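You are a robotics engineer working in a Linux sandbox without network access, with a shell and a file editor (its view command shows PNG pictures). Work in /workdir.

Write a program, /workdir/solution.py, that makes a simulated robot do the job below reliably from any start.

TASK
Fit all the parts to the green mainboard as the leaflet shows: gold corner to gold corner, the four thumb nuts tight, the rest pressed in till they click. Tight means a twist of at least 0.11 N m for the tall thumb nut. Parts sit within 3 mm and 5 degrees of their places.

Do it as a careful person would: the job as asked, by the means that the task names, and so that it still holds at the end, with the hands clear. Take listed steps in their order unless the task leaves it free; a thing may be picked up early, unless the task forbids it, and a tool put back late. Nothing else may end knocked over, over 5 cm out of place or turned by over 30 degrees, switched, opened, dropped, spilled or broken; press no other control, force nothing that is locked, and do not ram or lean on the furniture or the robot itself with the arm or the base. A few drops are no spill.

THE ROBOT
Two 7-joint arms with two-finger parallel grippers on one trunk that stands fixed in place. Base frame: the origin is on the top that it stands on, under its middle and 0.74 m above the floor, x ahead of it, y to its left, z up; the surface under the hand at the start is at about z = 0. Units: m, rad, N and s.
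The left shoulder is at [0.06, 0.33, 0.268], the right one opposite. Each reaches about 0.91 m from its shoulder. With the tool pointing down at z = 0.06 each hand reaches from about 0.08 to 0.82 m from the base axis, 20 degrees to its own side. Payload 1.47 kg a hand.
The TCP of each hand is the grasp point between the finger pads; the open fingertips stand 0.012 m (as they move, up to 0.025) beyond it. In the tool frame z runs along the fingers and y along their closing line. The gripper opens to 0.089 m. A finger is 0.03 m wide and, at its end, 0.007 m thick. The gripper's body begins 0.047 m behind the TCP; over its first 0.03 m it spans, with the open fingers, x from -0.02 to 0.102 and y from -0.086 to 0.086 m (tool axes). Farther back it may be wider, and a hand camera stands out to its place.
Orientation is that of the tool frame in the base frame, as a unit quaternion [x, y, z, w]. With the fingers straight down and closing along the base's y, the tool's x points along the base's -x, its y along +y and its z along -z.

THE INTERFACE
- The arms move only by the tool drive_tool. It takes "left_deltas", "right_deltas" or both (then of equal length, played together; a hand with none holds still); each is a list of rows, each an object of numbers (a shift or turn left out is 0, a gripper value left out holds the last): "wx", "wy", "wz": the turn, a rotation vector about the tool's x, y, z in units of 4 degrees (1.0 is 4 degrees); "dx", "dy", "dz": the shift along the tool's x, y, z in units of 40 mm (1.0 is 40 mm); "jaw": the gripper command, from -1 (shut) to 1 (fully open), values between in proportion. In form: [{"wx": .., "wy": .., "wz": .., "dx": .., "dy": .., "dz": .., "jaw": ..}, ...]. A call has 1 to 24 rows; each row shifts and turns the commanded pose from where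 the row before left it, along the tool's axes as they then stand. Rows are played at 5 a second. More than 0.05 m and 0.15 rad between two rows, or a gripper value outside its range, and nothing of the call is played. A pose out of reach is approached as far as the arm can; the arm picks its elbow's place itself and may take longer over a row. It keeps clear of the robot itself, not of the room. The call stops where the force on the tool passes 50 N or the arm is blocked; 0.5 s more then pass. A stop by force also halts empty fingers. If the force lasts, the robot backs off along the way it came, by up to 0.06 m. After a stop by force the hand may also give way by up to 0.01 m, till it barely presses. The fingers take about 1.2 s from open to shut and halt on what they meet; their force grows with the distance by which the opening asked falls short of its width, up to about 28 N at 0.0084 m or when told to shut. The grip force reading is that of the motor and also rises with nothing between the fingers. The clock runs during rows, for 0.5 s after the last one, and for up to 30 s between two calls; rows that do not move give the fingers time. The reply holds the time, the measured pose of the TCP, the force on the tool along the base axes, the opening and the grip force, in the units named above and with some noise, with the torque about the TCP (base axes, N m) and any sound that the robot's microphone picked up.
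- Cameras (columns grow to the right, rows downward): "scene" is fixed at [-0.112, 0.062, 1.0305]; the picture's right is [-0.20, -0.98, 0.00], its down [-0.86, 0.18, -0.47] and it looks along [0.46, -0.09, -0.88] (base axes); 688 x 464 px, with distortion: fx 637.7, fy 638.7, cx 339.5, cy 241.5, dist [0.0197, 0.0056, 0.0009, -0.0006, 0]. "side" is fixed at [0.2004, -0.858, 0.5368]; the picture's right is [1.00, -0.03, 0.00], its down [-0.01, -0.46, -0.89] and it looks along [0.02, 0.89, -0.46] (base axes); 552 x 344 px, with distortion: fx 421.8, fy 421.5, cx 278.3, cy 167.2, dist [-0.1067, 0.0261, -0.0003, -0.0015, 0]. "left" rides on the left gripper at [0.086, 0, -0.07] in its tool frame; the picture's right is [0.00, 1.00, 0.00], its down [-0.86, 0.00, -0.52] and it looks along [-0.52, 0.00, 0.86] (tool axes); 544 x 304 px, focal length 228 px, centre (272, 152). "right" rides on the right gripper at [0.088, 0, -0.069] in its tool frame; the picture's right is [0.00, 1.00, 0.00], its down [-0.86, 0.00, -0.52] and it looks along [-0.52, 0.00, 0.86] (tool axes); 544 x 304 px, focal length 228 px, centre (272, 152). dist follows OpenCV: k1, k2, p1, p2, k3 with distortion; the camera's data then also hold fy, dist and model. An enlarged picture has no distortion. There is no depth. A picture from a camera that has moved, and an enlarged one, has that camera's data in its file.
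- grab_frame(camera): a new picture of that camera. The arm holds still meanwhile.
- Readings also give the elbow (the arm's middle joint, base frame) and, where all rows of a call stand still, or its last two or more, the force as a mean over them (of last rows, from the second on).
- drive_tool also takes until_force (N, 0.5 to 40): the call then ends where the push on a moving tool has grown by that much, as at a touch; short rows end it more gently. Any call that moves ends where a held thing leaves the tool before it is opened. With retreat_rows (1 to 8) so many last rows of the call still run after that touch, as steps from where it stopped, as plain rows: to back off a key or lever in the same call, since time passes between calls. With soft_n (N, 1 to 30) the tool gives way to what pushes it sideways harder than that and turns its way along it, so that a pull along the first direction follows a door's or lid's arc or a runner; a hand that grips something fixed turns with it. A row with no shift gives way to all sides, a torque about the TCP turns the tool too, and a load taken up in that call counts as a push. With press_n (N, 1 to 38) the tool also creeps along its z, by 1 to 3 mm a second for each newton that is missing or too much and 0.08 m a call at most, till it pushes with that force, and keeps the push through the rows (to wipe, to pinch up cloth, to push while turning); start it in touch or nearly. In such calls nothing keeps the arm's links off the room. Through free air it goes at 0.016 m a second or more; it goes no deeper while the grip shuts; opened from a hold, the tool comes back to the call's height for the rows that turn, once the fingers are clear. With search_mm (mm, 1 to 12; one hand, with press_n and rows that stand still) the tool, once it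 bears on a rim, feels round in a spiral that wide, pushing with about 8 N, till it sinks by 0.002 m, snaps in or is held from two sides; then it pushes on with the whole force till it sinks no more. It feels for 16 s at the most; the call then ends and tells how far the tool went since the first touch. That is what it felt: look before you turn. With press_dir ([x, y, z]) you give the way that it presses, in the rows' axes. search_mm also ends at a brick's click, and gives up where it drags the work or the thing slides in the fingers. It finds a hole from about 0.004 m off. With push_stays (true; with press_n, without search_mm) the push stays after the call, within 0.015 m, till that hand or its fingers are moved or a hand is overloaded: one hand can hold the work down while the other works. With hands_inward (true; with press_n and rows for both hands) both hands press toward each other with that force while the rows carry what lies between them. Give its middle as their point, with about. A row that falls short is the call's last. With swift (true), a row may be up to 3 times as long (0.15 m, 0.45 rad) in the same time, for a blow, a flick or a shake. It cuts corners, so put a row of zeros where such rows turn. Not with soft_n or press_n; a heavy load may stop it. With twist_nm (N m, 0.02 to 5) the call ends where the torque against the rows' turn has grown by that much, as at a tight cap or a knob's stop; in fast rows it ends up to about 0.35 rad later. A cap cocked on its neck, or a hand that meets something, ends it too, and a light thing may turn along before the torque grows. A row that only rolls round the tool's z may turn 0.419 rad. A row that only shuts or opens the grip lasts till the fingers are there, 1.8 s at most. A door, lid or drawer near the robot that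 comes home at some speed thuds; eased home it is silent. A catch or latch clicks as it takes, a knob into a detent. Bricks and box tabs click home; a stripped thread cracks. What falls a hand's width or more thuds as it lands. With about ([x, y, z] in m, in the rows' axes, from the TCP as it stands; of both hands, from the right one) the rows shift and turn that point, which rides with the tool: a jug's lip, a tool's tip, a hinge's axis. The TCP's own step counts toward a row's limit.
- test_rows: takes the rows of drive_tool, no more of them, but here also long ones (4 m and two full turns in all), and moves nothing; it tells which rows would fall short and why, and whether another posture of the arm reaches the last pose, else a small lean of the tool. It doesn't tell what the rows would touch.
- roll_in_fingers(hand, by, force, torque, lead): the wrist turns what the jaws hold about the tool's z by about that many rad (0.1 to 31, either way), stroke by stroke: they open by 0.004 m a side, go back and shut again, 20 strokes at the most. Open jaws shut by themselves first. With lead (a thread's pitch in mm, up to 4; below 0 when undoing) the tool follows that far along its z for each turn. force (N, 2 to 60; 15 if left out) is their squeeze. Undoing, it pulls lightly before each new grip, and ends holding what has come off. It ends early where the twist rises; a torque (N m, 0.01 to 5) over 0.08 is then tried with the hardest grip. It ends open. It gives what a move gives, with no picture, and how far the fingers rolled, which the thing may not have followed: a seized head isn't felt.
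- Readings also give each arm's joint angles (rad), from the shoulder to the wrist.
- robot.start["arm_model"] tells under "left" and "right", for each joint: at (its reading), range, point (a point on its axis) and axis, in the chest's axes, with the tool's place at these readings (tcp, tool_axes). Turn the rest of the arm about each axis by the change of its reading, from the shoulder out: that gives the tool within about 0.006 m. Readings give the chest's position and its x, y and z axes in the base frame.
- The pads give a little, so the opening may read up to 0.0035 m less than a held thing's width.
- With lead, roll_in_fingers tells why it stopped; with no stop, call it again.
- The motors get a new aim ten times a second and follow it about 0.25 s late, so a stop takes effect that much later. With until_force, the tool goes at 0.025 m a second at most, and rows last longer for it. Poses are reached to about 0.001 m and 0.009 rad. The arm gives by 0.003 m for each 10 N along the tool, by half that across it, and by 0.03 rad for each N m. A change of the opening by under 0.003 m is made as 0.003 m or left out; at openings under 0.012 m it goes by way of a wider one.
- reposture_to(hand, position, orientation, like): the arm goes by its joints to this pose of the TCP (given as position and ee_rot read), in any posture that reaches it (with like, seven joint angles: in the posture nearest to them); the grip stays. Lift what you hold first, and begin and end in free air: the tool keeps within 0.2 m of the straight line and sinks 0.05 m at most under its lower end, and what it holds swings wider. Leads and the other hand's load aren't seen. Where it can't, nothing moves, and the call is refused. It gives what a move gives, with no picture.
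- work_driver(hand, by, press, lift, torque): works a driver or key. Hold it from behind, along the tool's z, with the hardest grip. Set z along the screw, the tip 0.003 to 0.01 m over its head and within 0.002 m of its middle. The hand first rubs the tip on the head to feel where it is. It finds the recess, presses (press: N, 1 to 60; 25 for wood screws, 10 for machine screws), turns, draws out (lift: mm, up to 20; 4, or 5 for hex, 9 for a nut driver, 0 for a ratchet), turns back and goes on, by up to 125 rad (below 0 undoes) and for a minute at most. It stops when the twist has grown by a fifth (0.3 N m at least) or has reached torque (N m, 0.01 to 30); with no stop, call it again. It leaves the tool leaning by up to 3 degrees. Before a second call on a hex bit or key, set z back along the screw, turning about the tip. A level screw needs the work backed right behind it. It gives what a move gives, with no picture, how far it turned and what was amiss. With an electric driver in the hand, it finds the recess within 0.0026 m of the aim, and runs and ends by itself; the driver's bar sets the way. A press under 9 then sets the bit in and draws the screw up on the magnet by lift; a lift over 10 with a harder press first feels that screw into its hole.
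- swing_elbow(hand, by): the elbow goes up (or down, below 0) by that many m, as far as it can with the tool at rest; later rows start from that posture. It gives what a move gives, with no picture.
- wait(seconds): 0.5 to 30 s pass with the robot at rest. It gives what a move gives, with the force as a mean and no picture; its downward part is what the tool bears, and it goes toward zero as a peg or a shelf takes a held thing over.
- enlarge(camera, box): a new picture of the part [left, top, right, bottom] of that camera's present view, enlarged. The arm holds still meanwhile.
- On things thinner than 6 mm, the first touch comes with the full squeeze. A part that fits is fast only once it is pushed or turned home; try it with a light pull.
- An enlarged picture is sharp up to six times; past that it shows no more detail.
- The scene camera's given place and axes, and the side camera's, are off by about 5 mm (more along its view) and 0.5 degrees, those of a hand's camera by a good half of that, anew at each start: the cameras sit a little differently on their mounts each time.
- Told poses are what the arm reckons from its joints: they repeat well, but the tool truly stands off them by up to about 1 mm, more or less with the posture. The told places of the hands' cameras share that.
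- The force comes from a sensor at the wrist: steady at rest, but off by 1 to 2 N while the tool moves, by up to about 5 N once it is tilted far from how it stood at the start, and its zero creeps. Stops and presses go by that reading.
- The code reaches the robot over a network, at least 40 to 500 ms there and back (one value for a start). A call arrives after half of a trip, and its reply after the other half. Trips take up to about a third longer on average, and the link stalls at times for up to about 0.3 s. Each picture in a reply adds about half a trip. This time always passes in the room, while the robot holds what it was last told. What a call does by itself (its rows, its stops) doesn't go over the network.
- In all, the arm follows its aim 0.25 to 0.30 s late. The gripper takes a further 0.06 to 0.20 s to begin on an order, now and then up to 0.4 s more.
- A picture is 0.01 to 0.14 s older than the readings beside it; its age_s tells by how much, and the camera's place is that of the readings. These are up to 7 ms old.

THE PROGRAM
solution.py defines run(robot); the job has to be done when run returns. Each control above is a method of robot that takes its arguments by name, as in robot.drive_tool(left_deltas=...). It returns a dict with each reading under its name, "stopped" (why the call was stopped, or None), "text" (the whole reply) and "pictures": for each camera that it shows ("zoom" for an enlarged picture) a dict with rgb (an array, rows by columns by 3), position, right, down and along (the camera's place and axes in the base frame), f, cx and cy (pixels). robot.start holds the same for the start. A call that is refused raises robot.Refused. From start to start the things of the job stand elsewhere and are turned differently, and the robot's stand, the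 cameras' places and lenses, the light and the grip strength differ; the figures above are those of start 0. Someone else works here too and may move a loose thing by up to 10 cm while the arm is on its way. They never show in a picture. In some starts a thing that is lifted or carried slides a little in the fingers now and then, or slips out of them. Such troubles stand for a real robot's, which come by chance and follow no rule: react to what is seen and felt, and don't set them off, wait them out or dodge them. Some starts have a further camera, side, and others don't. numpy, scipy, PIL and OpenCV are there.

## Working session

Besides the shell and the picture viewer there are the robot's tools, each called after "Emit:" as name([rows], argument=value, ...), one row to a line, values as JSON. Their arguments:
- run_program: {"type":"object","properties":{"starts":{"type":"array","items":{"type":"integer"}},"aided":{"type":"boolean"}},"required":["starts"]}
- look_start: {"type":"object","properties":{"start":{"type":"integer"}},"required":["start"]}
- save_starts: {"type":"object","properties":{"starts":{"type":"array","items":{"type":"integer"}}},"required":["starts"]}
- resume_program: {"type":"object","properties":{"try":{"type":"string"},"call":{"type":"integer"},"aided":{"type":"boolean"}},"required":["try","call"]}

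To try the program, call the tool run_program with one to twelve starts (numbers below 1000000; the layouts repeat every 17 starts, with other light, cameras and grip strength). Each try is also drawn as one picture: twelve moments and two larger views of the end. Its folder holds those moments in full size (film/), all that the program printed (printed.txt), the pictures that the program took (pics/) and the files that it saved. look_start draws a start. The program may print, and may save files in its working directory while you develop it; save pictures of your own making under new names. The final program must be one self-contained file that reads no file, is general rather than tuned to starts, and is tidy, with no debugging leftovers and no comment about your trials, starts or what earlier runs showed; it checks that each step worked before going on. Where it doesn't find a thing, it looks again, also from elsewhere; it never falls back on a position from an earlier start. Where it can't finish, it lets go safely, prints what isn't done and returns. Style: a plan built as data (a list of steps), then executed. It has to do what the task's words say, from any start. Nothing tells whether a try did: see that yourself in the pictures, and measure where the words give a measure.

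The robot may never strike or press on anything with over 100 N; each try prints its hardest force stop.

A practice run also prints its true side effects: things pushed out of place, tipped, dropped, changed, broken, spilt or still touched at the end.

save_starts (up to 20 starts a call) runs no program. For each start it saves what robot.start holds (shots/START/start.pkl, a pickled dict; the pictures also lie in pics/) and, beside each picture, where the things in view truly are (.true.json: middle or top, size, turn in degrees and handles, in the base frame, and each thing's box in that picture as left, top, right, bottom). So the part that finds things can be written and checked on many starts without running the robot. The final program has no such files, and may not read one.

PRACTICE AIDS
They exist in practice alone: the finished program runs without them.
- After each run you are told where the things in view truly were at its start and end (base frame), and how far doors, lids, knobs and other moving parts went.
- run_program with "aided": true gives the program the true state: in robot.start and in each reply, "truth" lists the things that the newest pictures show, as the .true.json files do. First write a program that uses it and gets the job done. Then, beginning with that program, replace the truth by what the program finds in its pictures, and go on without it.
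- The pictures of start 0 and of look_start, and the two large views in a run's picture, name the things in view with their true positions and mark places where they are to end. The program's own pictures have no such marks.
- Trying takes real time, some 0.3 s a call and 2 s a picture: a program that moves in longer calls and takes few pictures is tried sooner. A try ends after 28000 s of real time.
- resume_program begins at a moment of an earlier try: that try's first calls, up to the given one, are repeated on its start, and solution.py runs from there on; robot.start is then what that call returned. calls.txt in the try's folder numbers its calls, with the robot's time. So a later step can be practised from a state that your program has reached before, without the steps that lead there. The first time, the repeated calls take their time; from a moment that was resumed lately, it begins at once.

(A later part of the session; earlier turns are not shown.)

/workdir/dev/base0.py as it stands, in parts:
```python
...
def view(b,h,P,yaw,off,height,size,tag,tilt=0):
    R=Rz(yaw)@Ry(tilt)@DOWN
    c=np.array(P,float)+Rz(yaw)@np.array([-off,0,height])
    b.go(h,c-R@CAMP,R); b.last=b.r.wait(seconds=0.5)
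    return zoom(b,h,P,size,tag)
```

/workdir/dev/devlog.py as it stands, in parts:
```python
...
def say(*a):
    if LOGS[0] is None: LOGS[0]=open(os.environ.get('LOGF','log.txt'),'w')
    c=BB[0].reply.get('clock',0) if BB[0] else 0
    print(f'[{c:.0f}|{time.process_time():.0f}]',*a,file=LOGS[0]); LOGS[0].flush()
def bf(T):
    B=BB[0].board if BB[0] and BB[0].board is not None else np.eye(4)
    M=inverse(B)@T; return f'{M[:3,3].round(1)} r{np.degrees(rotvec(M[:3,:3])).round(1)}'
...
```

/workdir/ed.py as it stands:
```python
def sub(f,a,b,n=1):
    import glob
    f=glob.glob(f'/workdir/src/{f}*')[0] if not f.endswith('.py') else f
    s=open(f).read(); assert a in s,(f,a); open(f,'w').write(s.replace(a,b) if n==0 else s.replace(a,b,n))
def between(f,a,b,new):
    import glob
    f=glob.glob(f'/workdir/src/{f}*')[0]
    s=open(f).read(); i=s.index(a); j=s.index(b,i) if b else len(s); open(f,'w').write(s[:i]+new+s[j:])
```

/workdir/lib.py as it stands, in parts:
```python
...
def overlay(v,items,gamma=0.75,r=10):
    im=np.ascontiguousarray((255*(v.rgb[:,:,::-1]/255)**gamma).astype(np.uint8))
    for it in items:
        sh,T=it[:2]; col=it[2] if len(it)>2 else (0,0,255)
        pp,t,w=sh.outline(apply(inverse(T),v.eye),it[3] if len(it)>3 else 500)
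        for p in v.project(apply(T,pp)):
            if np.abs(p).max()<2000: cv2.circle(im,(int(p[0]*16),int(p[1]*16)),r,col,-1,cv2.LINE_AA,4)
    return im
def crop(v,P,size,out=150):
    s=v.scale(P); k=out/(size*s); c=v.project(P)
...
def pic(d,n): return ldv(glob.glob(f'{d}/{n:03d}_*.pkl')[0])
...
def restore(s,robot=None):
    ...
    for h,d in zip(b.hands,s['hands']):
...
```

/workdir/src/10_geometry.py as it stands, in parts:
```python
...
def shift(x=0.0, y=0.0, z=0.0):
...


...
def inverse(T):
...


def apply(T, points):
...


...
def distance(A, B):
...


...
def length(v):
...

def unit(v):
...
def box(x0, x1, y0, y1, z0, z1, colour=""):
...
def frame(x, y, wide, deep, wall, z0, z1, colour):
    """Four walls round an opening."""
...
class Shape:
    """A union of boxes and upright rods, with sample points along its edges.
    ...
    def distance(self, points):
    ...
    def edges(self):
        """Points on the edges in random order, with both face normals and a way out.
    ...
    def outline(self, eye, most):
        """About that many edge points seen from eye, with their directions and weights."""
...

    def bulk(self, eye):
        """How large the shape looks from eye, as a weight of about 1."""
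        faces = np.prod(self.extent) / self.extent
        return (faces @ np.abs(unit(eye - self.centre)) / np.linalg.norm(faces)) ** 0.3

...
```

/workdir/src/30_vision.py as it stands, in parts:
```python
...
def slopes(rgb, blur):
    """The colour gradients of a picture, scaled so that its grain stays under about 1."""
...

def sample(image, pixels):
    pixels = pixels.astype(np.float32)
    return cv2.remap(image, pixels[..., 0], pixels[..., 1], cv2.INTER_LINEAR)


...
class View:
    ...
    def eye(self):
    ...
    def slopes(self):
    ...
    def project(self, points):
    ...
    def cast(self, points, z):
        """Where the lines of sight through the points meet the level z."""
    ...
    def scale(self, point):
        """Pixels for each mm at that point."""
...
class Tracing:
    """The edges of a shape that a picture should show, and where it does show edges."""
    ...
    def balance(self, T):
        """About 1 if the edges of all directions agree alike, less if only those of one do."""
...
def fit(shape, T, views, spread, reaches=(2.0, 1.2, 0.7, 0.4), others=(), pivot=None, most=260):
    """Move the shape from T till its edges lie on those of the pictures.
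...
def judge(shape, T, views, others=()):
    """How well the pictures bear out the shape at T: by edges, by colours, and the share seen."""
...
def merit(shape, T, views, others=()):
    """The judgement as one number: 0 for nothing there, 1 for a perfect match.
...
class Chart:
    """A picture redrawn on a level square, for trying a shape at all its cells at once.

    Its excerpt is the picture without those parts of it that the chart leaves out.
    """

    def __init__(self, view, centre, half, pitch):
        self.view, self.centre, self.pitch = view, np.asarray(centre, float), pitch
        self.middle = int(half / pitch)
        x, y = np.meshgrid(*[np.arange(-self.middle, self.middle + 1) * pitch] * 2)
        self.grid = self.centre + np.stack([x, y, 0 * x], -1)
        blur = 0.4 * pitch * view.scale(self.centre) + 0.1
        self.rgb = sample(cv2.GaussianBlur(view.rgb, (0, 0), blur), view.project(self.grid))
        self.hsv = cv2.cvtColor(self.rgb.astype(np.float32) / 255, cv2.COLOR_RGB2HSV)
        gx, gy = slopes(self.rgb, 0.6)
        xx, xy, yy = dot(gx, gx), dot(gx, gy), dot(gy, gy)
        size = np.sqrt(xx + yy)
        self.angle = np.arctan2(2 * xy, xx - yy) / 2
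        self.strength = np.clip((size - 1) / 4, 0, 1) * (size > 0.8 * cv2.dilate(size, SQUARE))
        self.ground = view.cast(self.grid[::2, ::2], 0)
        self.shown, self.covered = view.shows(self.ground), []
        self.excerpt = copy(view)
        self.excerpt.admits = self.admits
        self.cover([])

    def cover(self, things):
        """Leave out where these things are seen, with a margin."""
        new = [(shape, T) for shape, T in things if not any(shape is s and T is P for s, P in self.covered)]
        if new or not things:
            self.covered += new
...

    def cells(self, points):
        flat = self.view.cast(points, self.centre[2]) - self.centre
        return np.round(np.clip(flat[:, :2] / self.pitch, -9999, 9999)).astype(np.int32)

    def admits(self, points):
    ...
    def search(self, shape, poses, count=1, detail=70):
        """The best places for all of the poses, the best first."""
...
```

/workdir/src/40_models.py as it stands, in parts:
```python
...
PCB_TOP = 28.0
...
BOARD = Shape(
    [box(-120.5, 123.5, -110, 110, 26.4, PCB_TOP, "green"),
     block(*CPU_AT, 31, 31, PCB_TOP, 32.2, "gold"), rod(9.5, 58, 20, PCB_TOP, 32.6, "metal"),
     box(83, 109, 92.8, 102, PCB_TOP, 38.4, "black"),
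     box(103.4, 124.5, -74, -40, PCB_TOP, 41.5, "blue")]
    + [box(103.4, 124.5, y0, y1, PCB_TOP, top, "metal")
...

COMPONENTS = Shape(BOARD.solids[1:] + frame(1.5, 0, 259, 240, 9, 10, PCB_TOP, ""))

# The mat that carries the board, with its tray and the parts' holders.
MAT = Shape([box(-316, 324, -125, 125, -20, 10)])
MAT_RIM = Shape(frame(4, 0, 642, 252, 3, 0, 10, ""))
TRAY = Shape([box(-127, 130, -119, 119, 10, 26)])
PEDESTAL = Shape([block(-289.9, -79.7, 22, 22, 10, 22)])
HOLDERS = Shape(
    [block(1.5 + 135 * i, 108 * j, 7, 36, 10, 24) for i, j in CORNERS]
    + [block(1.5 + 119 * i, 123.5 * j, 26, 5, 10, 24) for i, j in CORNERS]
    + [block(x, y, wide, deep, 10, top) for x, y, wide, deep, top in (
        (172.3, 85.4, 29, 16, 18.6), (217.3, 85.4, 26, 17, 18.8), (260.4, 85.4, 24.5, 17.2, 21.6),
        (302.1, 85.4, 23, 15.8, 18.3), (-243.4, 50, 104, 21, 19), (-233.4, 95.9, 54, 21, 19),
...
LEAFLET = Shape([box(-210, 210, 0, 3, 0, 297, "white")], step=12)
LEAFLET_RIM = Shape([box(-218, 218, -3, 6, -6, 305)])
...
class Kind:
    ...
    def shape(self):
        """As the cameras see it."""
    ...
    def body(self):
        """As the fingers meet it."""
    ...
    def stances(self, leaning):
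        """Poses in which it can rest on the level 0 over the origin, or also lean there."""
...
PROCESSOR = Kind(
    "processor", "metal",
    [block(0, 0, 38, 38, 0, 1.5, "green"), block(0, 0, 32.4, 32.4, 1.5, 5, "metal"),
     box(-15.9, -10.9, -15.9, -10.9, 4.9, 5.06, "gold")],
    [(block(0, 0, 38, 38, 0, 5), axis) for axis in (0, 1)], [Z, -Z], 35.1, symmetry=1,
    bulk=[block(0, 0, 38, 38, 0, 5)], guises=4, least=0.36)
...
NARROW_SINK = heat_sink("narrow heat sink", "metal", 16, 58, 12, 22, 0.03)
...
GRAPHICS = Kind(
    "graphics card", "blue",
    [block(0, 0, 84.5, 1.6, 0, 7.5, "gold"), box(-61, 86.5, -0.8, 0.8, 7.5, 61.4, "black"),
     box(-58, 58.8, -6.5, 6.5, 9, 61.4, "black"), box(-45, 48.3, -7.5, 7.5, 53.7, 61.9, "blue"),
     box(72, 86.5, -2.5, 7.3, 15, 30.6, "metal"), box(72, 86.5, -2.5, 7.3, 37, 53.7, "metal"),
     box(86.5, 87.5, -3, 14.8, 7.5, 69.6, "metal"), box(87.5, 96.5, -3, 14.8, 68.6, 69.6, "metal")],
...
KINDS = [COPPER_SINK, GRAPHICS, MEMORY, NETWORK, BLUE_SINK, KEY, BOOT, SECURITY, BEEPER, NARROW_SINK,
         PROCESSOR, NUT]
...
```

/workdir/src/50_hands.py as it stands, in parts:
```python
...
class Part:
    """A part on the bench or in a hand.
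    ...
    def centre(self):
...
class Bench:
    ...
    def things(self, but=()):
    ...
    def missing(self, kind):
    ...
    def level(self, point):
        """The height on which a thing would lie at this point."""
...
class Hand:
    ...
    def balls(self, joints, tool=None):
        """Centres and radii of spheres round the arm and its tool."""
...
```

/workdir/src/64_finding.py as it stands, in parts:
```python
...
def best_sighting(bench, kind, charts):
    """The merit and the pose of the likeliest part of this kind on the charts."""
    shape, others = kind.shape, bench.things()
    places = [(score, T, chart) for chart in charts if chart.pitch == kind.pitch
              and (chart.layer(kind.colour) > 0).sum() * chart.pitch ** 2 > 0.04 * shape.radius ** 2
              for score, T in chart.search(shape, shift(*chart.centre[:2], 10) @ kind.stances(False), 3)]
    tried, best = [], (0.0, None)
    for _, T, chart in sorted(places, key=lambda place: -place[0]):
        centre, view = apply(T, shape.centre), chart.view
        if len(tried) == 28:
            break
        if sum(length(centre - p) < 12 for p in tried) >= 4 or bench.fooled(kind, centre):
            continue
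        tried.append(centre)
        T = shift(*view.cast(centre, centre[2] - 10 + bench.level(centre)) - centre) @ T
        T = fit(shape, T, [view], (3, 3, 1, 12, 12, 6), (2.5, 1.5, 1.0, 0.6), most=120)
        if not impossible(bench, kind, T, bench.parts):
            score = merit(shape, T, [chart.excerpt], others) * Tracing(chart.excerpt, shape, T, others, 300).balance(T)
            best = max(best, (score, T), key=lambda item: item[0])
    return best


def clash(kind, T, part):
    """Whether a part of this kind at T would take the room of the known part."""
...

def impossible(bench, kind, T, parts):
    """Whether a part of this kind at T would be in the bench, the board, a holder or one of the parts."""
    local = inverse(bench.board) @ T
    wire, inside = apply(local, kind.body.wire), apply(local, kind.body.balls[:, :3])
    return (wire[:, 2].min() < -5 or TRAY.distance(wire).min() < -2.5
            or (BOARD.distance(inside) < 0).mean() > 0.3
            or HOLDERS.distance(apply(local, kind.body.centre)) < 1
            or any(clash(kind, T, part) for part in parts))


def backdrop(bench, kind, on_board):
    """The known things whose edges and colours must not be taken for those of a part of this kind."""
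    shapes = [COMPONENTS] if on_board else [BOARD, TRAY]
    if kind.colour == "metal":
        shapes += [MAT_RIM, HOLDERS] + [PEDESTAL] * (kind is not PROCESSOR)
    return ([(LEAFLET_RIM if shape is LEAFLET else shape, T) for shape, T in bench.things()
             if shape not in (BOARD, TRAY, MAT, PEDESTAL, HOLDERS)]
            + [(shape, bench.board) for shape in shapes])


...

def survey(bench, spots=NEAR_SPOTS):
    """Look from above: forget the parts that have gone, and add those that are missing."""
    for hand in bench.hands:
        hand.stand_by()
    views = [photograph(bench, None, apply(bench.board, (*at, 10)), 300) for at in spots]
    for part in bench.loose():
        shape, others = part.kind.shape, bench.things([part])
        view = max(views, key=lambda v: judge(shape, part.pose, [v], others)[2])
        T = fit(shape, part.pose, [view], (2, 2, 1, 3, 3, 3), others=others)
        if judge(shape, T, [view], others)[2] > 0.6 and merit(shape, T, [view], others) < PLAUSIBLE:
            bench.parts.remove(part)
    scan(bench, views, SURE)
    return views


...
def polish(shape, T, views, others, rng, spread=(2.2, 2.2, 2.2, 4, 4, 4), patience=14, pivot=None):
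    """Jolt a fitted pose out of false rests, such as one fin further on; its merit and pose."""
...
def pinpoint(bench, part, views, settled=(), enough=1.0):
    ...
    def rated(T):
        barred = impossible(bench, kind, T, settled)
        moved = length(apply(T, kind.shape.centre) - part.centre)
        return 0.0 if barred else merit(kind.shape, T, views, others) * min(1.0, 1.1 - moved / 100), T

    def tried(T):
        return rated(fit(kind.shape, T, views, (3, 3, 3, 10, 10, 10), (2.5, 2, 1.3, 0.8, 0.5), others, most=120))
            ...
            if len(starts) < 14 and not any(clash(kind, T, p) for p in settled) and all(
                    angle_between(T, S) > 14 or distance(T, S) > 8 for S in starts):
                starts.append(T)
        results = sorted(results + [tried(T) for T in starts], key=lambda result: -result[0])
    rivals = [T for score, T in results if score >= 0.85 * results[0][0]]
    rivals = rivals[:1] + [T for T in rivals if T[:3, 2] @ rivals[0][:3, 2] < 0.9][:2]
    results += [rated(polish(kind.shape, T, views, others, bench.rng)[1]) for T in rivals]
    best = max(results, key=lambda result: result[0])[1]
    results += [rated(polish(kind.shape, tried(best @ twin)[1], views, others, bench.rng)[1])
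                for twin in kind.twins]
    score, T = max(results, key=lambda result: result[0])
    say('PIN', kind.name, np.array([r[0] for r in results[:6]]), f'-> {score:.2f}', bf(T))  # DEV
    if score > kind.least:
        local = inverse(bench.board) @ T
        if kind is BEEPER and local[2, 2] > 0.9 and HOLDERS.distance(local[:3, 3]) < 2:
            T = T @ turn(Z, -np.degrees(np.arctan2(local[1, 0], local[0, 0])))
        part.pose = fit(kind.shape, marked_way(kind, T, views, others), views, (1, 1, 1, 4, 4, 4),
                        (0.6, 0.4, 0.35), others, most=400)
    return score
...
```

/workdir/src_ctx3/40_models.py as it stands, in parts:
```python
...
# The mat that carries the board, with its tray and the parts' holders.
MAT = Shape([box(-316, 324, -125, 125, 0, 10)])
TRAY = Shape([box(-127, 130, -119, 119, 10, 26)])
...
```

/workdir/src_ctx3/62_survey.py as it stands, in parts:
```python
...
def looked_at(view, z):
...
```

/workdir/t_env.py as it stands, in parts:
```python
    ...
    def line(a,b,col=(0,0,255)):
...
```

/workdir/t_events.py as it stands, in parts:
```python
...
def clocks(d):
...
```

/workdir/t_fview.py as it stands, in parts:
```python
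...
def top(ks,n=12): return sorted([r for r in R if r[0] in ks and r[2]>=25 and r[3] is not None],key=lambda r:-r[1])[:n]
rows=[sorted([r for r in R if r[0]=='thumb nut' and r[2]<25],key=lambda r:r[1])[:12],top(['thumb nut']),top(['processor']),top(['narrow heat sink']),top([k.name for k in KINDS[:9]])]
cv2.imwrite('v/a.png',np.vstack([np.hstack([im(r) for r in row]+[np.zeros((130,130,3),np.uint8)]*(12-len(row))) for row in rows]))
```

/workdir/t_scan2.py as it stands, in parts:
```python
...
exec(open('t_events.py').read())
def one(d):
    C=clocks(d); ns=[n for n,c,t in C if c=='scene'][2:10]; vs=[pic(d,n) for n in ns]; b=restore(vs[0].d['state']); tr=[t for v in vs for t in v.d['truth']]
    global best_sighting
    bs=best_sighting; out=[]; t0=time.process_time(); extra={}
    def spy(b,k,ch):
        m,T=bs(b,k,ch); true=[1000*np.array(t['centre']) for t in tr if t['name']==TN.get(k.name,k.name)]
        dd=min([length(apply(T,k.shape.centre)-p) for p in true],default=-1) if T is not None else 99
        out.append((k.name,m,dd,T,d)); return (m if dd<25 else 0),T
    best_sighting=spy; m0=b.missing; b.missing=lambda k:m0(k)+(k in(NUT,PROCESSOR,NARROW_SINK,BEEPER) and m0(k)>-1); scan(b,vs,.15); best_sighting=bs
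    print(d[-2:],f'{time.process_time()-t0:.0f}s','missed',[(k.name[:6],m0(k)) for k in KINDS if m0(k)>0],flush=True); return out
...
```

View /workdir/v/a.png

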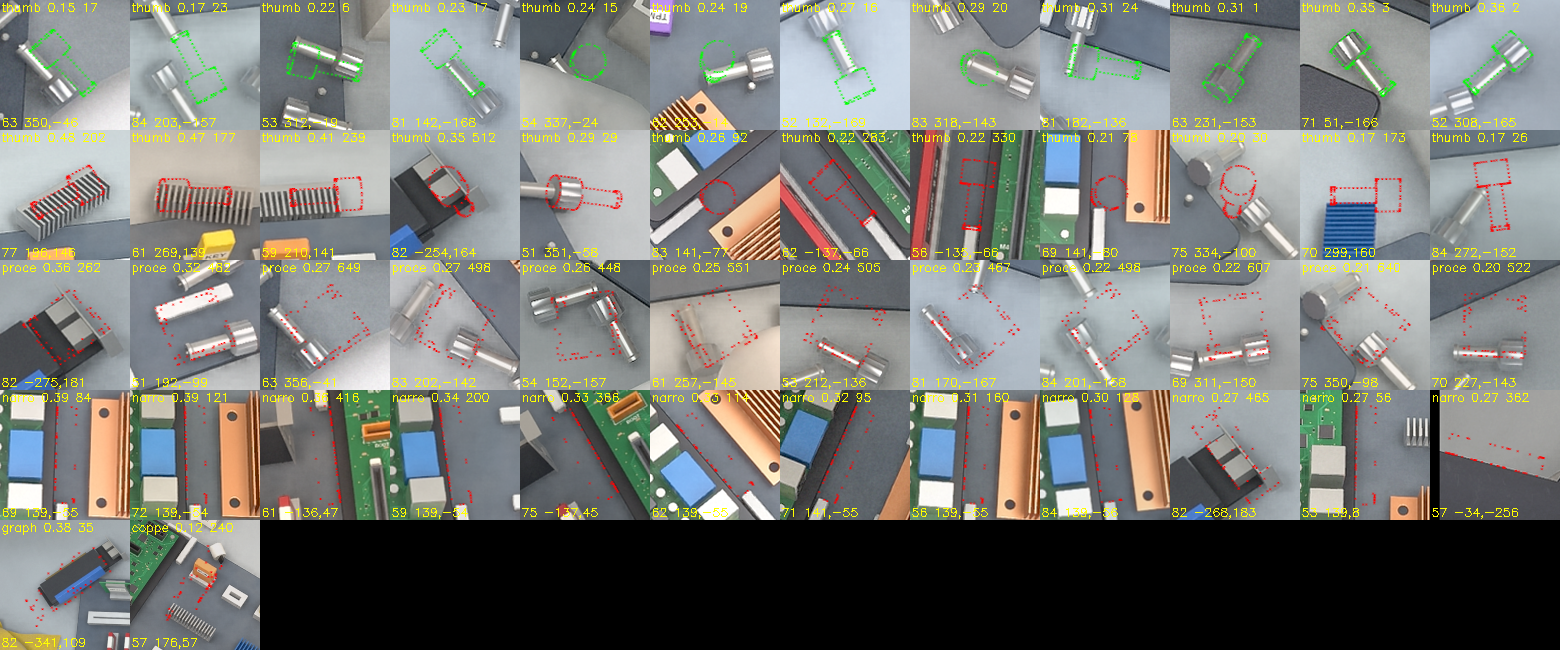

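```bash
cd /workdir && cat > /tmp/e.py <<'E'
from ed import *
sub('64','''        shapes += [MAT_RIM, HOLDERS] + [PEDESTAL] * (kind is not PROCESSOR)''','''        shapes += [MAT_RIM, HOLDERS] + [PEDESTAL] * (bench.missing(PROCESSOR) == 0)''')
E
python /tmp/e.py; cat > /tmp/t.py <<'E'
exec(open('t_events.py').read())
ims=[]
for d,k in (('runs/023_start77',NARROW_SINK),('runs/021_start61',NARROW_SINK),('runs/021_start59',NARROW_SINK),('runs/023_start82',GRAPHICS)):
    C=clocks(d); ns=[n for n,c,t in C if c=='scene'][2:10]; vs=[pic(d,n) for n in ns]; b=restore(vs[0].d['state'])
    tr=[t for v in vs for t in v.d['truth'] if t['name']==k.name]; c=1000*np.array(tr[0]['centre']); print(d,apply(inverse(b.board),c),tr[0])
    v=min(vs,key=lambda v:length((v.project(c)-v.size/2)/v.size)); row=[]
    for cov in ([],backdrop(b,k,False)):
        ch=Chart(v,looked_at(v,20),170,k.pitch).cover(cov)
        pl=ch.search(k.shape,shift(*ch.centre[:2],10)@k.stances(False),3); near=[(i,s,T) for i,(s,T) in enumerate(pl) if length(apply(T,k.shape.centre)-c)<25][:4]
        print([f'{s:.2f}' for s,T in pl[:5]])
        for i,s,T in near:
            ce=apply(T,k.shape.centre); T=shift(*v.cast(ce,ce[2]-10+b.level(ce))-ce)@T
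            T=fit(k.shape,T,[v],(3,3,1,12,12,6),(2.5,1.5,1,.6),most=120); j=judge(k.shape,T,[ch.excerpt],b.things()); bal=Tracing(ch.excerpt,k.shape,T,b.things(),300).balance(T)
            print('  ',i,f'{s:.2f}',np.array(j),f'{bal:.2f} {merit(k.shape,T,[ch.excerpt],b.things()):.2f}',impossible(b,k,T,[]),bf(T))
            row.append(overlay(crop(v,c,3*k.shape.radius,190),[(k.shape,T,(0,0,255),150)],r=6))
        row+=[np.zeros((190,190,3),np.uint8)]*(4-len(near))
    ims.append(np.hstack(row))
cv2.imwrite('v/a.png',np.vstack(ims))
E
python /tmp/t.py
```

```text
runs/023_start77 [191.9 140.   12. ] {'name': 'narrow heat sink', 'centre': [0.409, -0.134, 0.012], 'size': [0.058, 0.012, 0.022], 'yaw': -61.0, 'tilt': 76, 'foot_top_z': [0.0, 0.025]}
['0.56', '0.56', '0.55', '0.51', '0.51']
   16 0.47 [0.42 0.98 0.79] 0.97 0.40 False [188.4 132.8   0.2] r[   4.7  -15.9 -157.7]
   42 0.43 [0.38 0.97 0.77] 0.97 0.35 False [187.3 131.9   0.1] r[  -1.5   -9.3 -149.3]
   44 0.43 [0.46 0.99 0.86] 1.00 0.43 False [197.6 137.9   0. ] r[  -1.   -10.6 -151.1]
   46 0.43 [0.44 0.99 0.86] 0.98 0.43 False [188.6 148.1   6. ] r[84.3 34.1 23.9]
['0.52', '0.52', '0.52', '0.46', '0.44']
   6 0.41 [0.29 0.99 1.  ] 0.59 0.23 False [184.8 148.4  21.2] r[-153.   -32.9   -1.2]
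   9 0.39 [0.11 0.99 0.75] 1.00 0.11 False [187.  141.9  21.2] r[160.9  -3.2   5. ]
   10 0.39 [0.24 0.99 0.85] 1.00 0.23 False [200.4 141.4   0.2] r[   1.   -19.4 -156.8]
   12 0.39 [0.29 0.99 0.9 ] 0.94 0.29 False [219.5 144.    6.4] r[  37.4 -108.2 -105.4]
runs/021_start61 [271.89 129.41  14.  ] {'name': 'narrow heat sink', 'centre': [0.451, -0.312, 0.014], 'size': [0.058, 0.012, 0.022], 'yaw': -110.0, 'tilt': 67, 'foot_top_z': [0.0, 0.028]}
['0.48', '0.47', '0.44', '0.44', '0.44']
   1 0.47 [0.56 0.88 0.66] 0.94 0.52 True [267.7 122.1   3. ] r[ 17.7 104.2 141.9]
   4 0.44 [0.56 0.88 0.83] 0.95 0.52 False [273.6 145.6   4.3] r[ 81.4  -6.7 -12.8]
   7 0.43 [0.23 0.96 1.  ] 1.00 0.21 False [270.9 145.8  22. ] r[-171.9   11.5    0.9]
   11 0.43 [0.5  0.94 0.76] 0.91 0.48 False [275.1 143.3   9.9] r[109.2 -17.6 -11.3]
['0.43', '0.43', '0.41', '0.40', '0.40']
   0 0.43 [0.23 0.96 1.  ] 1.00 0.21 False [270.9 145.8  22. ] r[-171.9   11.5    0.9]
   1 0.43 [0.37 0.99 0.98] 1.00 0.35 False [272.1 146.4  22. ] r[175.9 -30.3   9.6]
   4 0.40 [0.2  0.97 0.98] 1.00 0.18 False [257.4 149.1  21.6] r[-159.8   24.5   -4.9]
   5 0.40 [0.32 0.94 0.96] 1.00 0.30 False [285.1 141.9  22. ] r[177.9 -13.2  -3. ]
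runs/021_start59 [188.06 138.7    6.  ] {'name': 'narrow heat sink', 'centre': [0.458, -0.179, 0.006], 'size': [0.058, 0.012, 0.022], 'yaw': -90.0, 'tilt': 90, 'foot_top_z': [0.0, 0.012]}
['0.58', '0.55', '0.54', '0.54', '0.52']
   0 0.58 [0.66 0.99 0.78] 1.00 0.66 False [184.8 122.6   6.1] r[  -0.  -126.6 -126. ]
   6 0.52 [0.55 0.98 0.8 ] 0.91 0.50 False [184.3 135.9   0.2] r[ -5.6 -15.5 177.5]
   8 0.51 [0.33 0.98 1.  ] 1.00 0.32 False [185.1 110.9  21.1] r[   8.9 -137.8 -101.7]
   9 0.50 [0.29 0.99 0.98] 0.48 0.24 False [192.3 146.3  20.9] r[-150.2    0.5   -2.6]
['0.51', '0.48', '0.47', '0.46', '0.46']
   0 0.51 [0.29 0.99 0.98] 0.48 0.24 False [192.3 146.3  20.9] r[-150.2    0.5   -2.6]
   2 0.47 [0.29 0.99 0.95] 0.94 0.28 False [190.5 145.5  21.7] r[169.7  12.3  -1.3]
   4 0.46 [0.28 0.99 0.98] 0.48 0.23 False [182.1 146.3  20.9] r[-150.3    0.8    0.1]
   5 0.43 [0.24 0.99 0.99] 0.95 0.23 False [199.9 146.6  21.9] r[175.   14.2  -0.7]
runs/023_start82 [-316.72  131.77   20.  ] {'name': 'graphics card', 'centre': [0.451, 0.377, 0.02], 'size': [0.149, 0.023, 0.07], 'yaw': -51.0, 'tilt': 71, 'foot_top_z': [-0.003, 0.042]}
['0.44', '0.37', '0.35', '0.32', '0.32']
   0 0.44 [0.49 0.85 0.87] 0.97 0.44 True [-352.   154.3   -0.3] r[74.8 25.1 33.3]
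   1 0.37 [0.25 0.78 0.86] 1.00 0.22 False [-345.1  157.     5.5] r[84.3 22.8 24.7]
   5 0.30 [0.23 0.78 0.9 ] 0.96 0.20 False [-359.   148.2    2.3] r[76.8 34.2 41. ]
   6 0.28 [0.15 0.57 0.9 ] 1.00 0.11 False [-323.3  177.5   14.9] r[ -23.9  110.5 -111.4]
['0.42', '0.35', '0.33', '0.29', '0.29']
   0 0.42 [0.35 0.83 0.91] 0.86 0.32 True [-351.6  154.     3.3] r[73.  34.7 30.9]
   2 0.33 [0.24 0.67 0.87] 1.00 0.19 True [-348.8  157.1   12.7] r[90.5 31.8 20.8]
   3 0.29 [0.19 0.65 0.8 ] 1.00 0.16 True [-367.3  145.9    3.9] r[88.  27.2 43.1]
   5 0.26 [0.17 0.59 0.88] 0.97 0.13 False [-342.4  162.     8.2] r[89.3 17.2 15.3]
```

View /workdir/v/a.png

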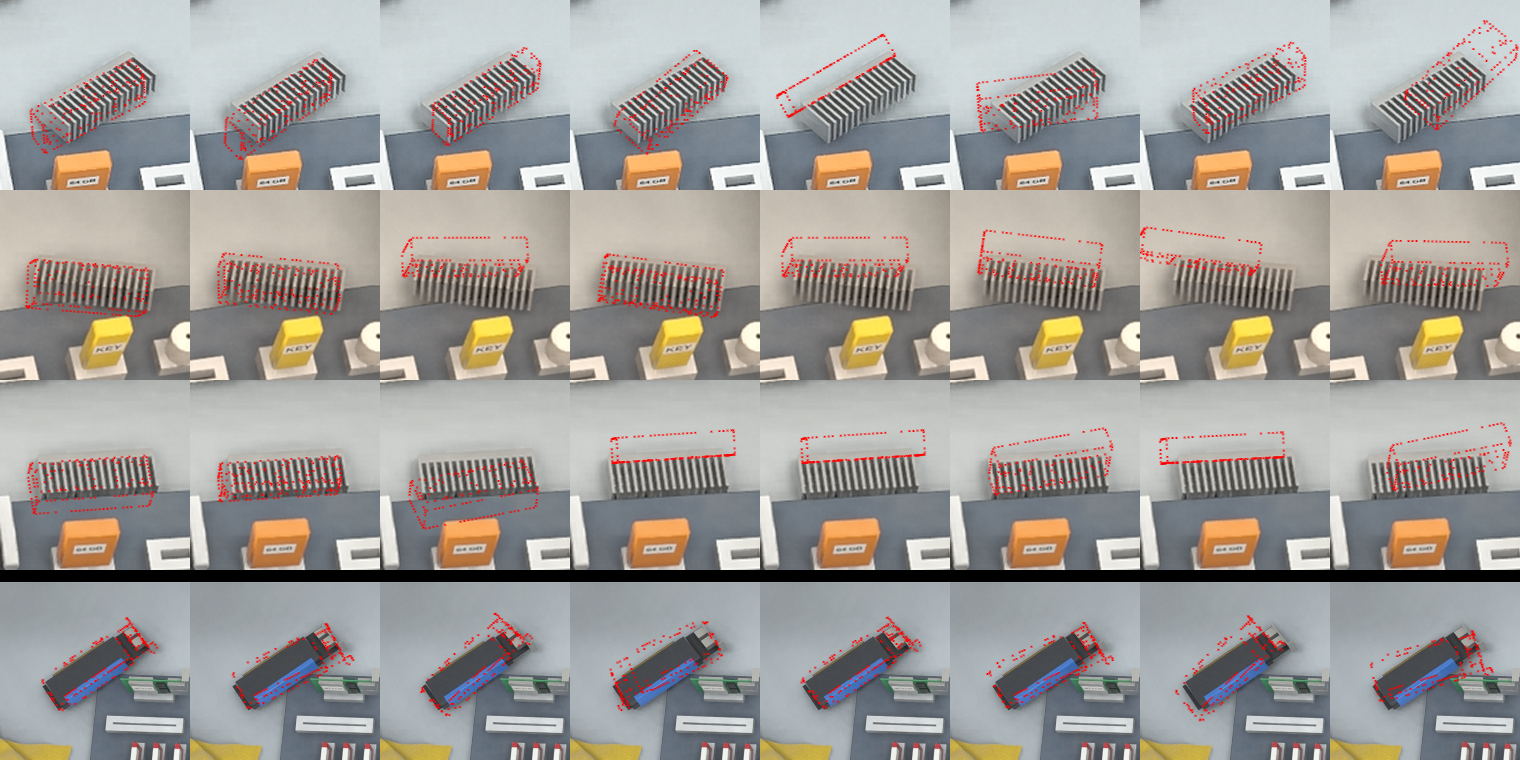

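```bash
cd /workdir && cat > /tmp/e.py <<'E'
from ed import *
sub('40','''MAT_RIM = Shape(frame(4, 0, 642, 252, 3, 0, 10, ""))
''','')
sub('40','''COMPONENTS = Shape(BOARD.solids[1:] + frame(1.5, 0, 259, 240, 9, 10, PCB_TOP, ""))
''','''COMPONENTS = Shape(BOARD.solids[1:])
''')
sub('40','''PEDESTAL =''','''TRAY_RIM = Shape(frame(1.5, 0, 266, 246, 13, 10, 26, ""))
PEDESTAL =''')
sub('64','''    shapes = [COMPONENTS] if on_board else [BOARD, TRAY]
''','''    shapes = [COMPONENTS if on_board else BOARD]
''')
sub('64','shapes += [MAT_RIM, HOLDERS]','shapes += [TRAY_RIM, HOLDERS]')
sub('64','''        if not impossible(bench, kind, T, bench.parts):
            score''','''        T = raised(bench, kind, T, view)
        if not impossible(bench, kind, T, bench.parts):
            score''')
between('64','def impossible','def backdrop','''def sunk(bench, kind, T):
    """How deep a part of this kind at T would be in the bench or the mat."""
    wire = apply(inverse(bench.board) @ T, kind.body.wire)
    return max(-wire[:, 2].min(), -MAT.distance(wire).min(), 0)


def raised(bench, kind, T, view):
    """The pose T, moved toward the camera till the part is out of the bench and the mat."""
    sight = unit(view.eye - apply(T, kind.shape.centre))
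    return shift(*sight / max(sight[2], 0.5) * sunk(bench, kind, T)) @ T


def impossible(bench, kind, T, parts):
    """Whether a part of this kind at T would be in the board, a holder or one of the parts."""
    local = inverse(bench.board) @ T
    wire, inside = apply(local, kind.body.wire), apply(local, kind.body.balls[:, :3])
    return (TRAY.distance(wire).min() < -2.5 or (BOARD.distance(inside) < 0).mean() > 0.3
            or HOLDERS.distance(apply(local, kind.body.centre)) < 1
            or any(clash(kind, T, part) for part in parts))


''')
sub('64','''        barred = impossible(bench, kind, T, settled)
        moved = length(apply(T, kind.shape.centre) - part.centre)
        return 0.0 if barred else merit(kind.shape, T, views, others) * min(1.0, 1.1 - moved / 100), T
''','''        moved = length(apply(T, kind.shape.centre) - part.centre)
        likely = min(1.0, 1.1 - moved / 100) * np.clip(1.25 - sunk(bench, kind, T) / 10, 0, 1)
        return 0.0 if impossible(bench, kind, T, settled) else merit(kind.shape, T, views, others) * likely, T
''')
sub('64','''    results += [rated(polish(kind.shape, tried(best @ twin)[1], views, others, bench.rng)[1])
                for twin in kind.twins]
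''','''    seconds = [best @ twin for twin in kind.twins]
    seconds += [raised(bench, kind, best, view) for view in views if sunk(bench, kind, best) > 2.5]
    results += [rated(polish(kind.shape, tried(T)[1], views, others, bench.rng)[1]) for T in seconds]
''')
E
python /tmp/e.py && timeout 560 python t_scan2.py 'runs/02[13]_start*' && python t_fview.py; cat t_sink.py
```

```text
52 21s missed []
51 21s missed []
53 19s missed [('proces', 1)]
54 20s missed [('thumb ', 1)]
57 18s missed [('copper', 1), ('thumb ', 3)]
56 21s missed []
59 18s missed [('narrow', 1), ('thumb ', 3)]
61 20s missed [('thumb ', 2)]
62 19s missed [('thumb ', 2)]
63 21s missed []
69 21s missed []
70 20s missed []
71 20s missed [('thumb ', 2)]
72 21s missed []
75 21s missed []
77 21s missed [('proces', 1)]
81 21s missed []
82 21s missed [('graphi', 1)]
83 21s missed []
84 22s missed []
copper h [0.32 0.42 0.58 0.59 0.6  0.64 0.73 0.74 0.74 0.76] false [0.12]
graphics [0.36 0.47 0.48 0.49 0.51 0.52 0.52 0.52 0.52 0.53] false [0.36]
memory s [0.36 0.38 0.39 0.41 0.41 0.42 0.44 0.46 0.46 0.46] false []
network  [0.27 0.45 0.5  0.51 0.52 0.53 0.53 0.54 0.54 0.54] false []
blue hea [0.32 0.47 0.48 0.48 0.5  0.52 0.58 0.6  0.62 0.63] false []
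licence  [0.51 0.54 0.54 0.54 0.56 0.56 0.57 0.57 0.57 0.58] false []
boot mod [0.6  0.62 0.63 0.64 0.64 0.65 0.65 0.65 0.66 0.66] false []
security [0.39 0.39 0.45 0.51 0.56 0.58 0.6  0.63 0.66 0.66] false []
beeper   [0.43 0.46 0.47 0.48 0.49 0.5  0.51 0.51 0.52 0.52 0.54 0.54 0.55 0.55 0.55 0.57 0.57 0.57 0.58 0.59 0.6  0.61 0.62 0.62] false []
narrow h [0.41 0.46 0.5  0.51 0.51 0.51 0.52 0.53 0.53 0.54] false [0.42 0.4  0.39 0.35 0.34 0.33 0.33 0.32]
processo [0.48 0.52 0.55 0.56 0.57 0.57 0.58 0.59 0.59 0.6 ] false [0.42 0.39 0.39 0.39 0.39 0.38 0.37 0.36]
thumb nu [0.19 0.23 0.26 0.27 0.28 0.29 0.29 0.3  0.32 0.33] false [0.61 0.42 0.37 0.36 0.35 0.33 0.31 0.31]
exec(open('t_events.py').read())
def one(ev):
    b,p,vs=load(ev); s=pinpoint(b,p,vs); sh=p.kind.shape; o=b.things([p]); c=pic(ev['d'],ev['n']+1)
    best=max([polish(sh,p.pose@F,vs+[c],o,b.rng,(3,3,3,6,6,6),40) for F in [np.eye(4)]*2+list(p.kind.twins)],key=lambda r:r[0])
    d=np.abs(apply(best[1],sh.centre)-p.centre).max(); a=np.degrees(np.arccos(np.clip(best[1][:3,2]@p.pose[:3,2],-1,1)))
    fl=max(polish(sh,p.pose@F,vs,o,b.rng)[0] for F in p.kind.twins)
    return f"{ev['d'][-2:]} {ev['kind'][:1]} {s:.2f}/{fl:.2f} d{d:.1f} a{a:.0f}",np.hstack([label(overlay(crop(v,p.centre,72,180),[(sh,p.pose,(0,0,255),150)],r=10),f"{ev['d'][-2:]} {merit(sh,p.pose,[v],o):.2f}") for v in vs[:2]+[c]])
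if __name__=='__main__':
    from multiprocessing import Pool
    E=sorted([e for e in events('021') if e['kind'][:4] in ('blue','narr') and 'PICK' in e['end']],key=lambda e:e['kind'])
    R=Pool(2).map(one,E,1); print(' | '.join(r[0] for r in R)); ims=[r[1] for r in R]
    while len(ims)%3: ims.append(0*ims[0])
    cv2.imwrite('v/a.png',np.vstack([np.hstack(ims[i:i+3]) for i in range(0,len(ims),3)]))
```

View /workdir/v/a.png

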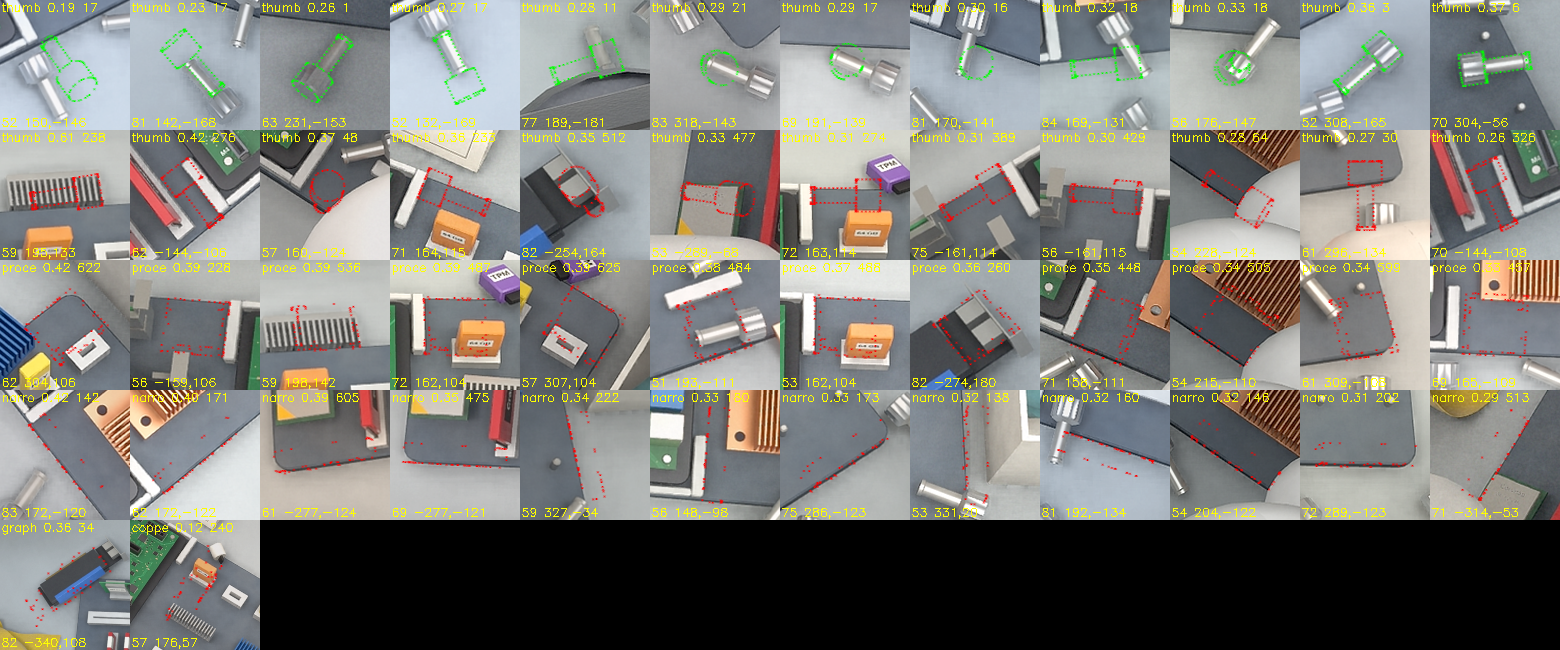

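```bash
cd /workdir && cat > /tmp/e.py <<'E'
from ed import *
sub('40','MAT = Shape([box(-316, 324, -125, 125, -20, 10)])','MAT = Shape([box(-316, 324, -125, 125, 0, 10)])')
sub('40','''TRAY_RIM = Shape(frame(1.5, 0, 266, 246, 13, 10, 26, ""))
''','')
sub('64','''    return max(-wire[:, 2].min(), -MAT.distance(wire).min(), 0)
''','''    on_mat = MAT.distance(wire * [1, 1, 0] + 5 * Z) < -3
    return max((MAT.high[2] * on_mat - wire[:, 2]).max(), 0)
''')
between('64','def backdrop','def survey','''def backdrop(bench, on_board):
    """The known things whose colours and edges must not be taken for those of a missing part."""
    shapes = [COMPONENTS] if on_board else [BOARD, TRAY]
    shapes += [PEDESTAL] * (bench.missing(PROCESSOR) == 0)
    return ([(LEAFLET_RIM if shape is LEAFLET else shape, T) for shape, T in bench.things()
             if shape not in (BOARD, TRAY, MAT, PEDESTAL, HOLDERS)]
            + [(shape, bench.board) for shape in shapes])


def scan(bench, views, least, on_board=False):
    """Add those of the missing parts that the pictures show at least so clearly.

    Grey parts are told by their edges alone, so the edges of the mat and its holders are left out.
    """
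    @lru_cache(None)
    def charts(pitch, grey):
        known = [(shape, bench.board) for shape in (MAT, TRAY, HOLDERS) if grey]
        return [Chart(view, looked_at(view, 20), 170, pitch, known) for view in views]

    for kind in KINDS:
        while bench.missing(kind) > 0:
            things = backdrop(bench, on_board)
            score, T = best_sighting(
                bench, kind, [chart.cover(things) for chart in charts(kind.pitch, kind.colour == "metal")])
            say('SIGHT', kind.name, f'{score:.2f}', '' if T is None else bf(T))  # DEV
            if score < least:
                break
            bench.parts.append(Part(kind, T))


''')
sub('64',''' for chart in charts if chart.pitch == kind.pitch
              and (chart''',''' for chart in charts
              if (chart''')
sub('30','''def sample(image''','''def erased(gradients, strokes, width):
    """The gradients without their share across the strokes, each a pair of pixels."""
    gx, gy = gradients
    normals = np.zeros(gx.shape[:2] + (2,), np.float32)
    strokes = strokes[((strokes > 0) & (strokes < gx.shape[1::-1])).all((1, 2))]
    for (a, b), (x, y) in zip(strokes.round().astype(int).tolist(), unit(strokes[:, 1] - strokes[:, 0]).tolist()):
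        cv2.line(normals, a, b, (-y, x), round(width))
    nx, ny = normals[..., :1], normals[..., 1:]
    across = gx * nx + gy * ny
    return gx - across * nx, gy - across * ny


def sample(image''')
sub('30','''    Its excerpt is the picture without those parts of it that the chart leaves out.
    """

    def __init__(self, view, centre, half, pitch):
''','''    It leaves out the edges of the known things, and whatever it is told to cover.
    Its excerpt is the picture with the same left out.
    """

    def __init__(self, view, centre, half, pitch, known=()):
''')
sub('30','''        gx, gy = slopes(self.rgb, 0.6)
''','''        self.excerpt = copy(view)
        self.excerpt.admits = self.admits
        gx, gy = slopes(self.rgb, 0.6)
        if known:
            strokes = np.vstack([apply(T, shape.strokes(apply(inverse(T), view.eye))) for shape, T in known])
            gx, gy = erased((gx, gy), self.offsets(strokes) + self.middle, 4 / pitch)
            self.excerpt.slopes = erased(view.slopes, view.project(strokes), 3 * view.scale(self.centre))
''')
sub('30','''        self.excerpt = copy(view)
        self.excerpt.admits = self.admits
        self.cover([])''','''        self.cover([])''')
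sub('30','''    def cells(self, points):
        flat = self.view.cast(points, self.centre[2]) - self.centre
        return np.round(np.clip(flat[:, :2] / self.pitch, -9999, 9999)).astype(np.int32)
''','''    def offsets(self, points):
        """How many cells from the middle the points are seen."""
        return (self.view.cast(points, self.centre[2]) - self.centre)[..., :2] / self.pitch

    def cells(self, points):
        return np.round(np.clip(self.offsets(points), -9999, 9999)).astype(np.int32)
''')
sub('10','''    def bulk(self, eye):''','''    def strokes(self, eye):
        """Pairs of points: short lines that make up the edges seen from eye."""
        points, tangent, _ = self.outline(eye, len(self.edges[0]))
        return points[:, None] + tangent[:, None] * [[-self.step], [self.step]]

    def bulk(self, eye):''')
E
python /tmp/e.py && timeout 560 python t_scan2.py 'runs/02[13]_start*' && python t_fview.py
```

```text
52 24s missed []
51 24s missed []
53 22s missed [('proces', 1)]
54 24s missed [('thumb ', 1)]
57 20s missed [('copper', 1), ('thumb ', 3)]
56 23s missed []
59 22s missed [('copper', 1), ('narrow', 1), ('thumb ', 1)]
61 22s missed [('thumb ', 2)]
62 22s missed [('thumb ', 1)]
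63 23s missed []
69 24s missed []
70 24s missed []
71 28s missed [('thumb ', 1)]
72 26s missed []
75 26s missed []
81 22s missed []
82 24s missed [('graphi', 1)]
83 23s missed []
84 23s missed [('thumb ', 1)]
```

View /workdir/v/a.png

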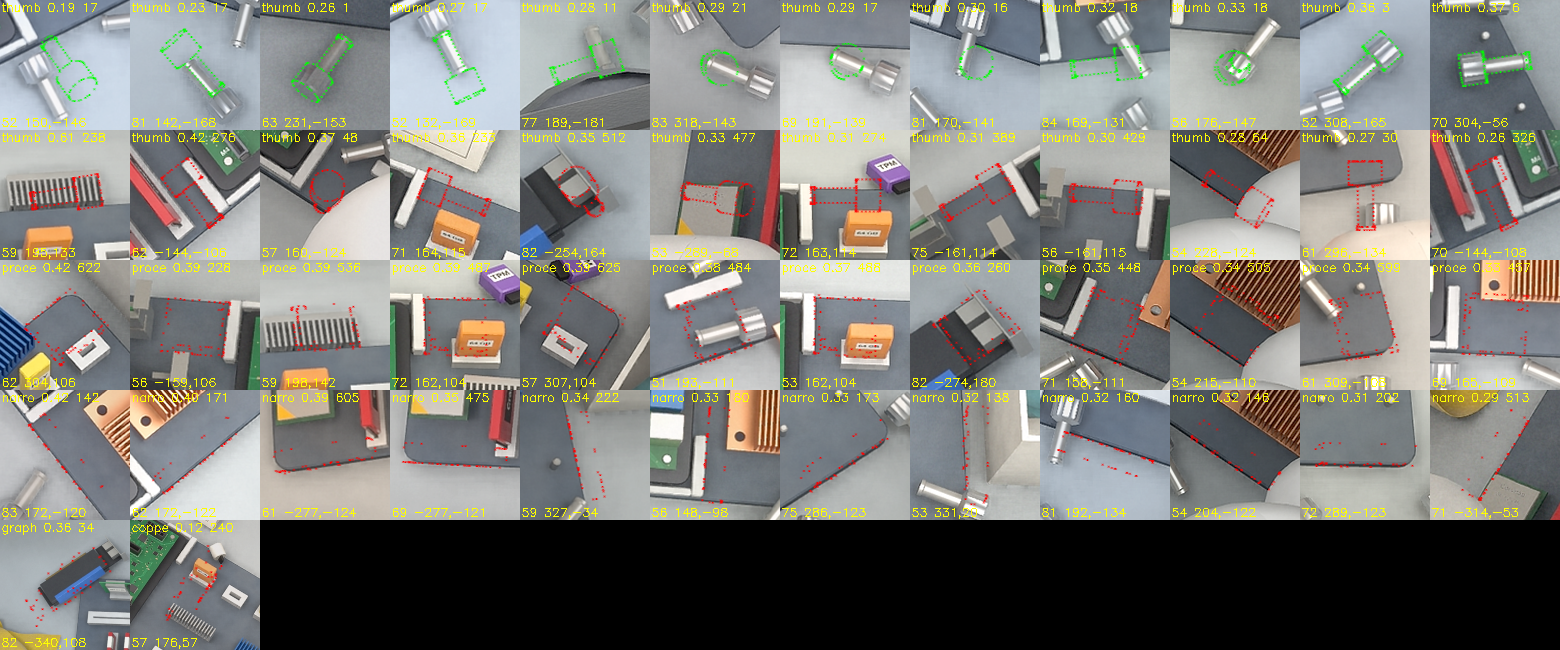

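```bash
cd /workdir && cat > /tmp/t.py <<'E'
import faulthandler; faulthandler.enable(); faulthandler.dump_traceback_later(70,exit=True)
src=open('t_scan2.py').read().split("if __name__")[0]; exec(src)
print([(r[0],round(r[1],2),round(r[2])) for r in one('runs/023_start77')])
E
python /tmp/t.py 2>&1 | tail -20; dmesg 2>/dev/null | tail -3; free -m
```

```text
77 23s missed [('proces', 1)]
[('copper heat sink', np.float64(0.86), 2), ('graphics card', np.float64(0.55), 7), ('memory stick', np.float64(0.55), 2), ('memory stick', np.float64(0.5), 2), ('memory stick', np.float64(0.49), 2), ('memory stick', np.float64(0.49), 2), ('network card', np.float64(0.56), 7), ('blue heat sink', np.float64(0.75), 3), ('licence key', np.float64(0.61), -1), ('boot module', np.float64(0.68), 2), ('security module', np.float64(0.66), 3), ('beeper', np.float64(0.81), -1), ('beeper', np.float64(0.52), -1), ('narrow heat sink', np.float64(0.39), 10), ('narrow heat sink', np.float64(0.29), 382), ('processor', np.float64(0.25), 506), ('thumb nut', np.float64(0.56), 3), ('thumb nut', np.float64(0.51), 3), ('thumb nut', np.float64(0.46), 2), ('thumb nut', np.float64(0.28), 11), ('thumb nut', np.float64(0.13), 69)]
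               total        used        free      shared  buff/cache   available
Mem:            3984         364        3370          13         492        3620
Swap:              0           0           0
```

```bash
cd /workdir && cat > /tmp/e.py <<'E'
from ed import *
sub('64','''            things = backdrop(bench, on_board)
            score, T = best_sighting(
                bench, kind, [chart.cover(things) for chart in charts(kind.pitch, kind.colour == "metal")])
''','''            things, grey = backdrop(bench, on_board), kind.colour in ("metal", "white")
            score, T = best_sighting(bench, kind, [chart.cover(things) for chart in charts(kind.pitch, grey)])
''')
sub('t_scan2.py','def one(d):\n','import faulthandler; faulthandler.enable()\ndef one(d):\n    faulthandler.dump_traceback_later(80,exit=True)\n')
sub('t_fview.py',"top([k.name for k in KINDS[:9]])]","top([k.name for k in KINDS[:9]])]+[sorted([r for r in R if r[0]=='beeper' and r[3] is not None],key=lambda r:r[1])[i:i+12] for i in (8,20)]")
E
python /tmp/e.py && timeout 400 python t_scan2.py 'runs/02[13]_start*' 2>&1 | tail -50 && python t_fview.py
```

```text
  File 256 in "/workdir/src/10_geometry.py__init__"
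, line   File 225" in __init__patches
"  File ", line /workdir/src/30_vision.py???" in , line __init__319 in 
  <invalid frame>
places
  File "/workdir/src/30_vision.py", line 332 in <genexpr>
  File "/workdir/src/30_vision.py", line 332 in search
  File "/workdir/src/64_finding.py", line 16 in best_sighting
  File "/workdir/t_scan2.py", line 10 in spy
  File "/workdir/src/64_finding.py", line 84 in scan
  File "/workdir/t_scan2.py", line 13 in one
  File "/workdir/t_scan2.py", line 17 in <module>
84 23s missed [('thumb ', 1)]
83 23s missed []
Timeout (0:01:20)!
Thread 0x00007f124f8d76c0 (most recent call first):
  File "__init__", line ??? in __init__
  <invalid frame>
Timeout (0:01:20)!
Thread 0x00007f124f8d76c0 (most recent call first):
  File "__init__", line ??? in __init__
  <invalid frame>
```

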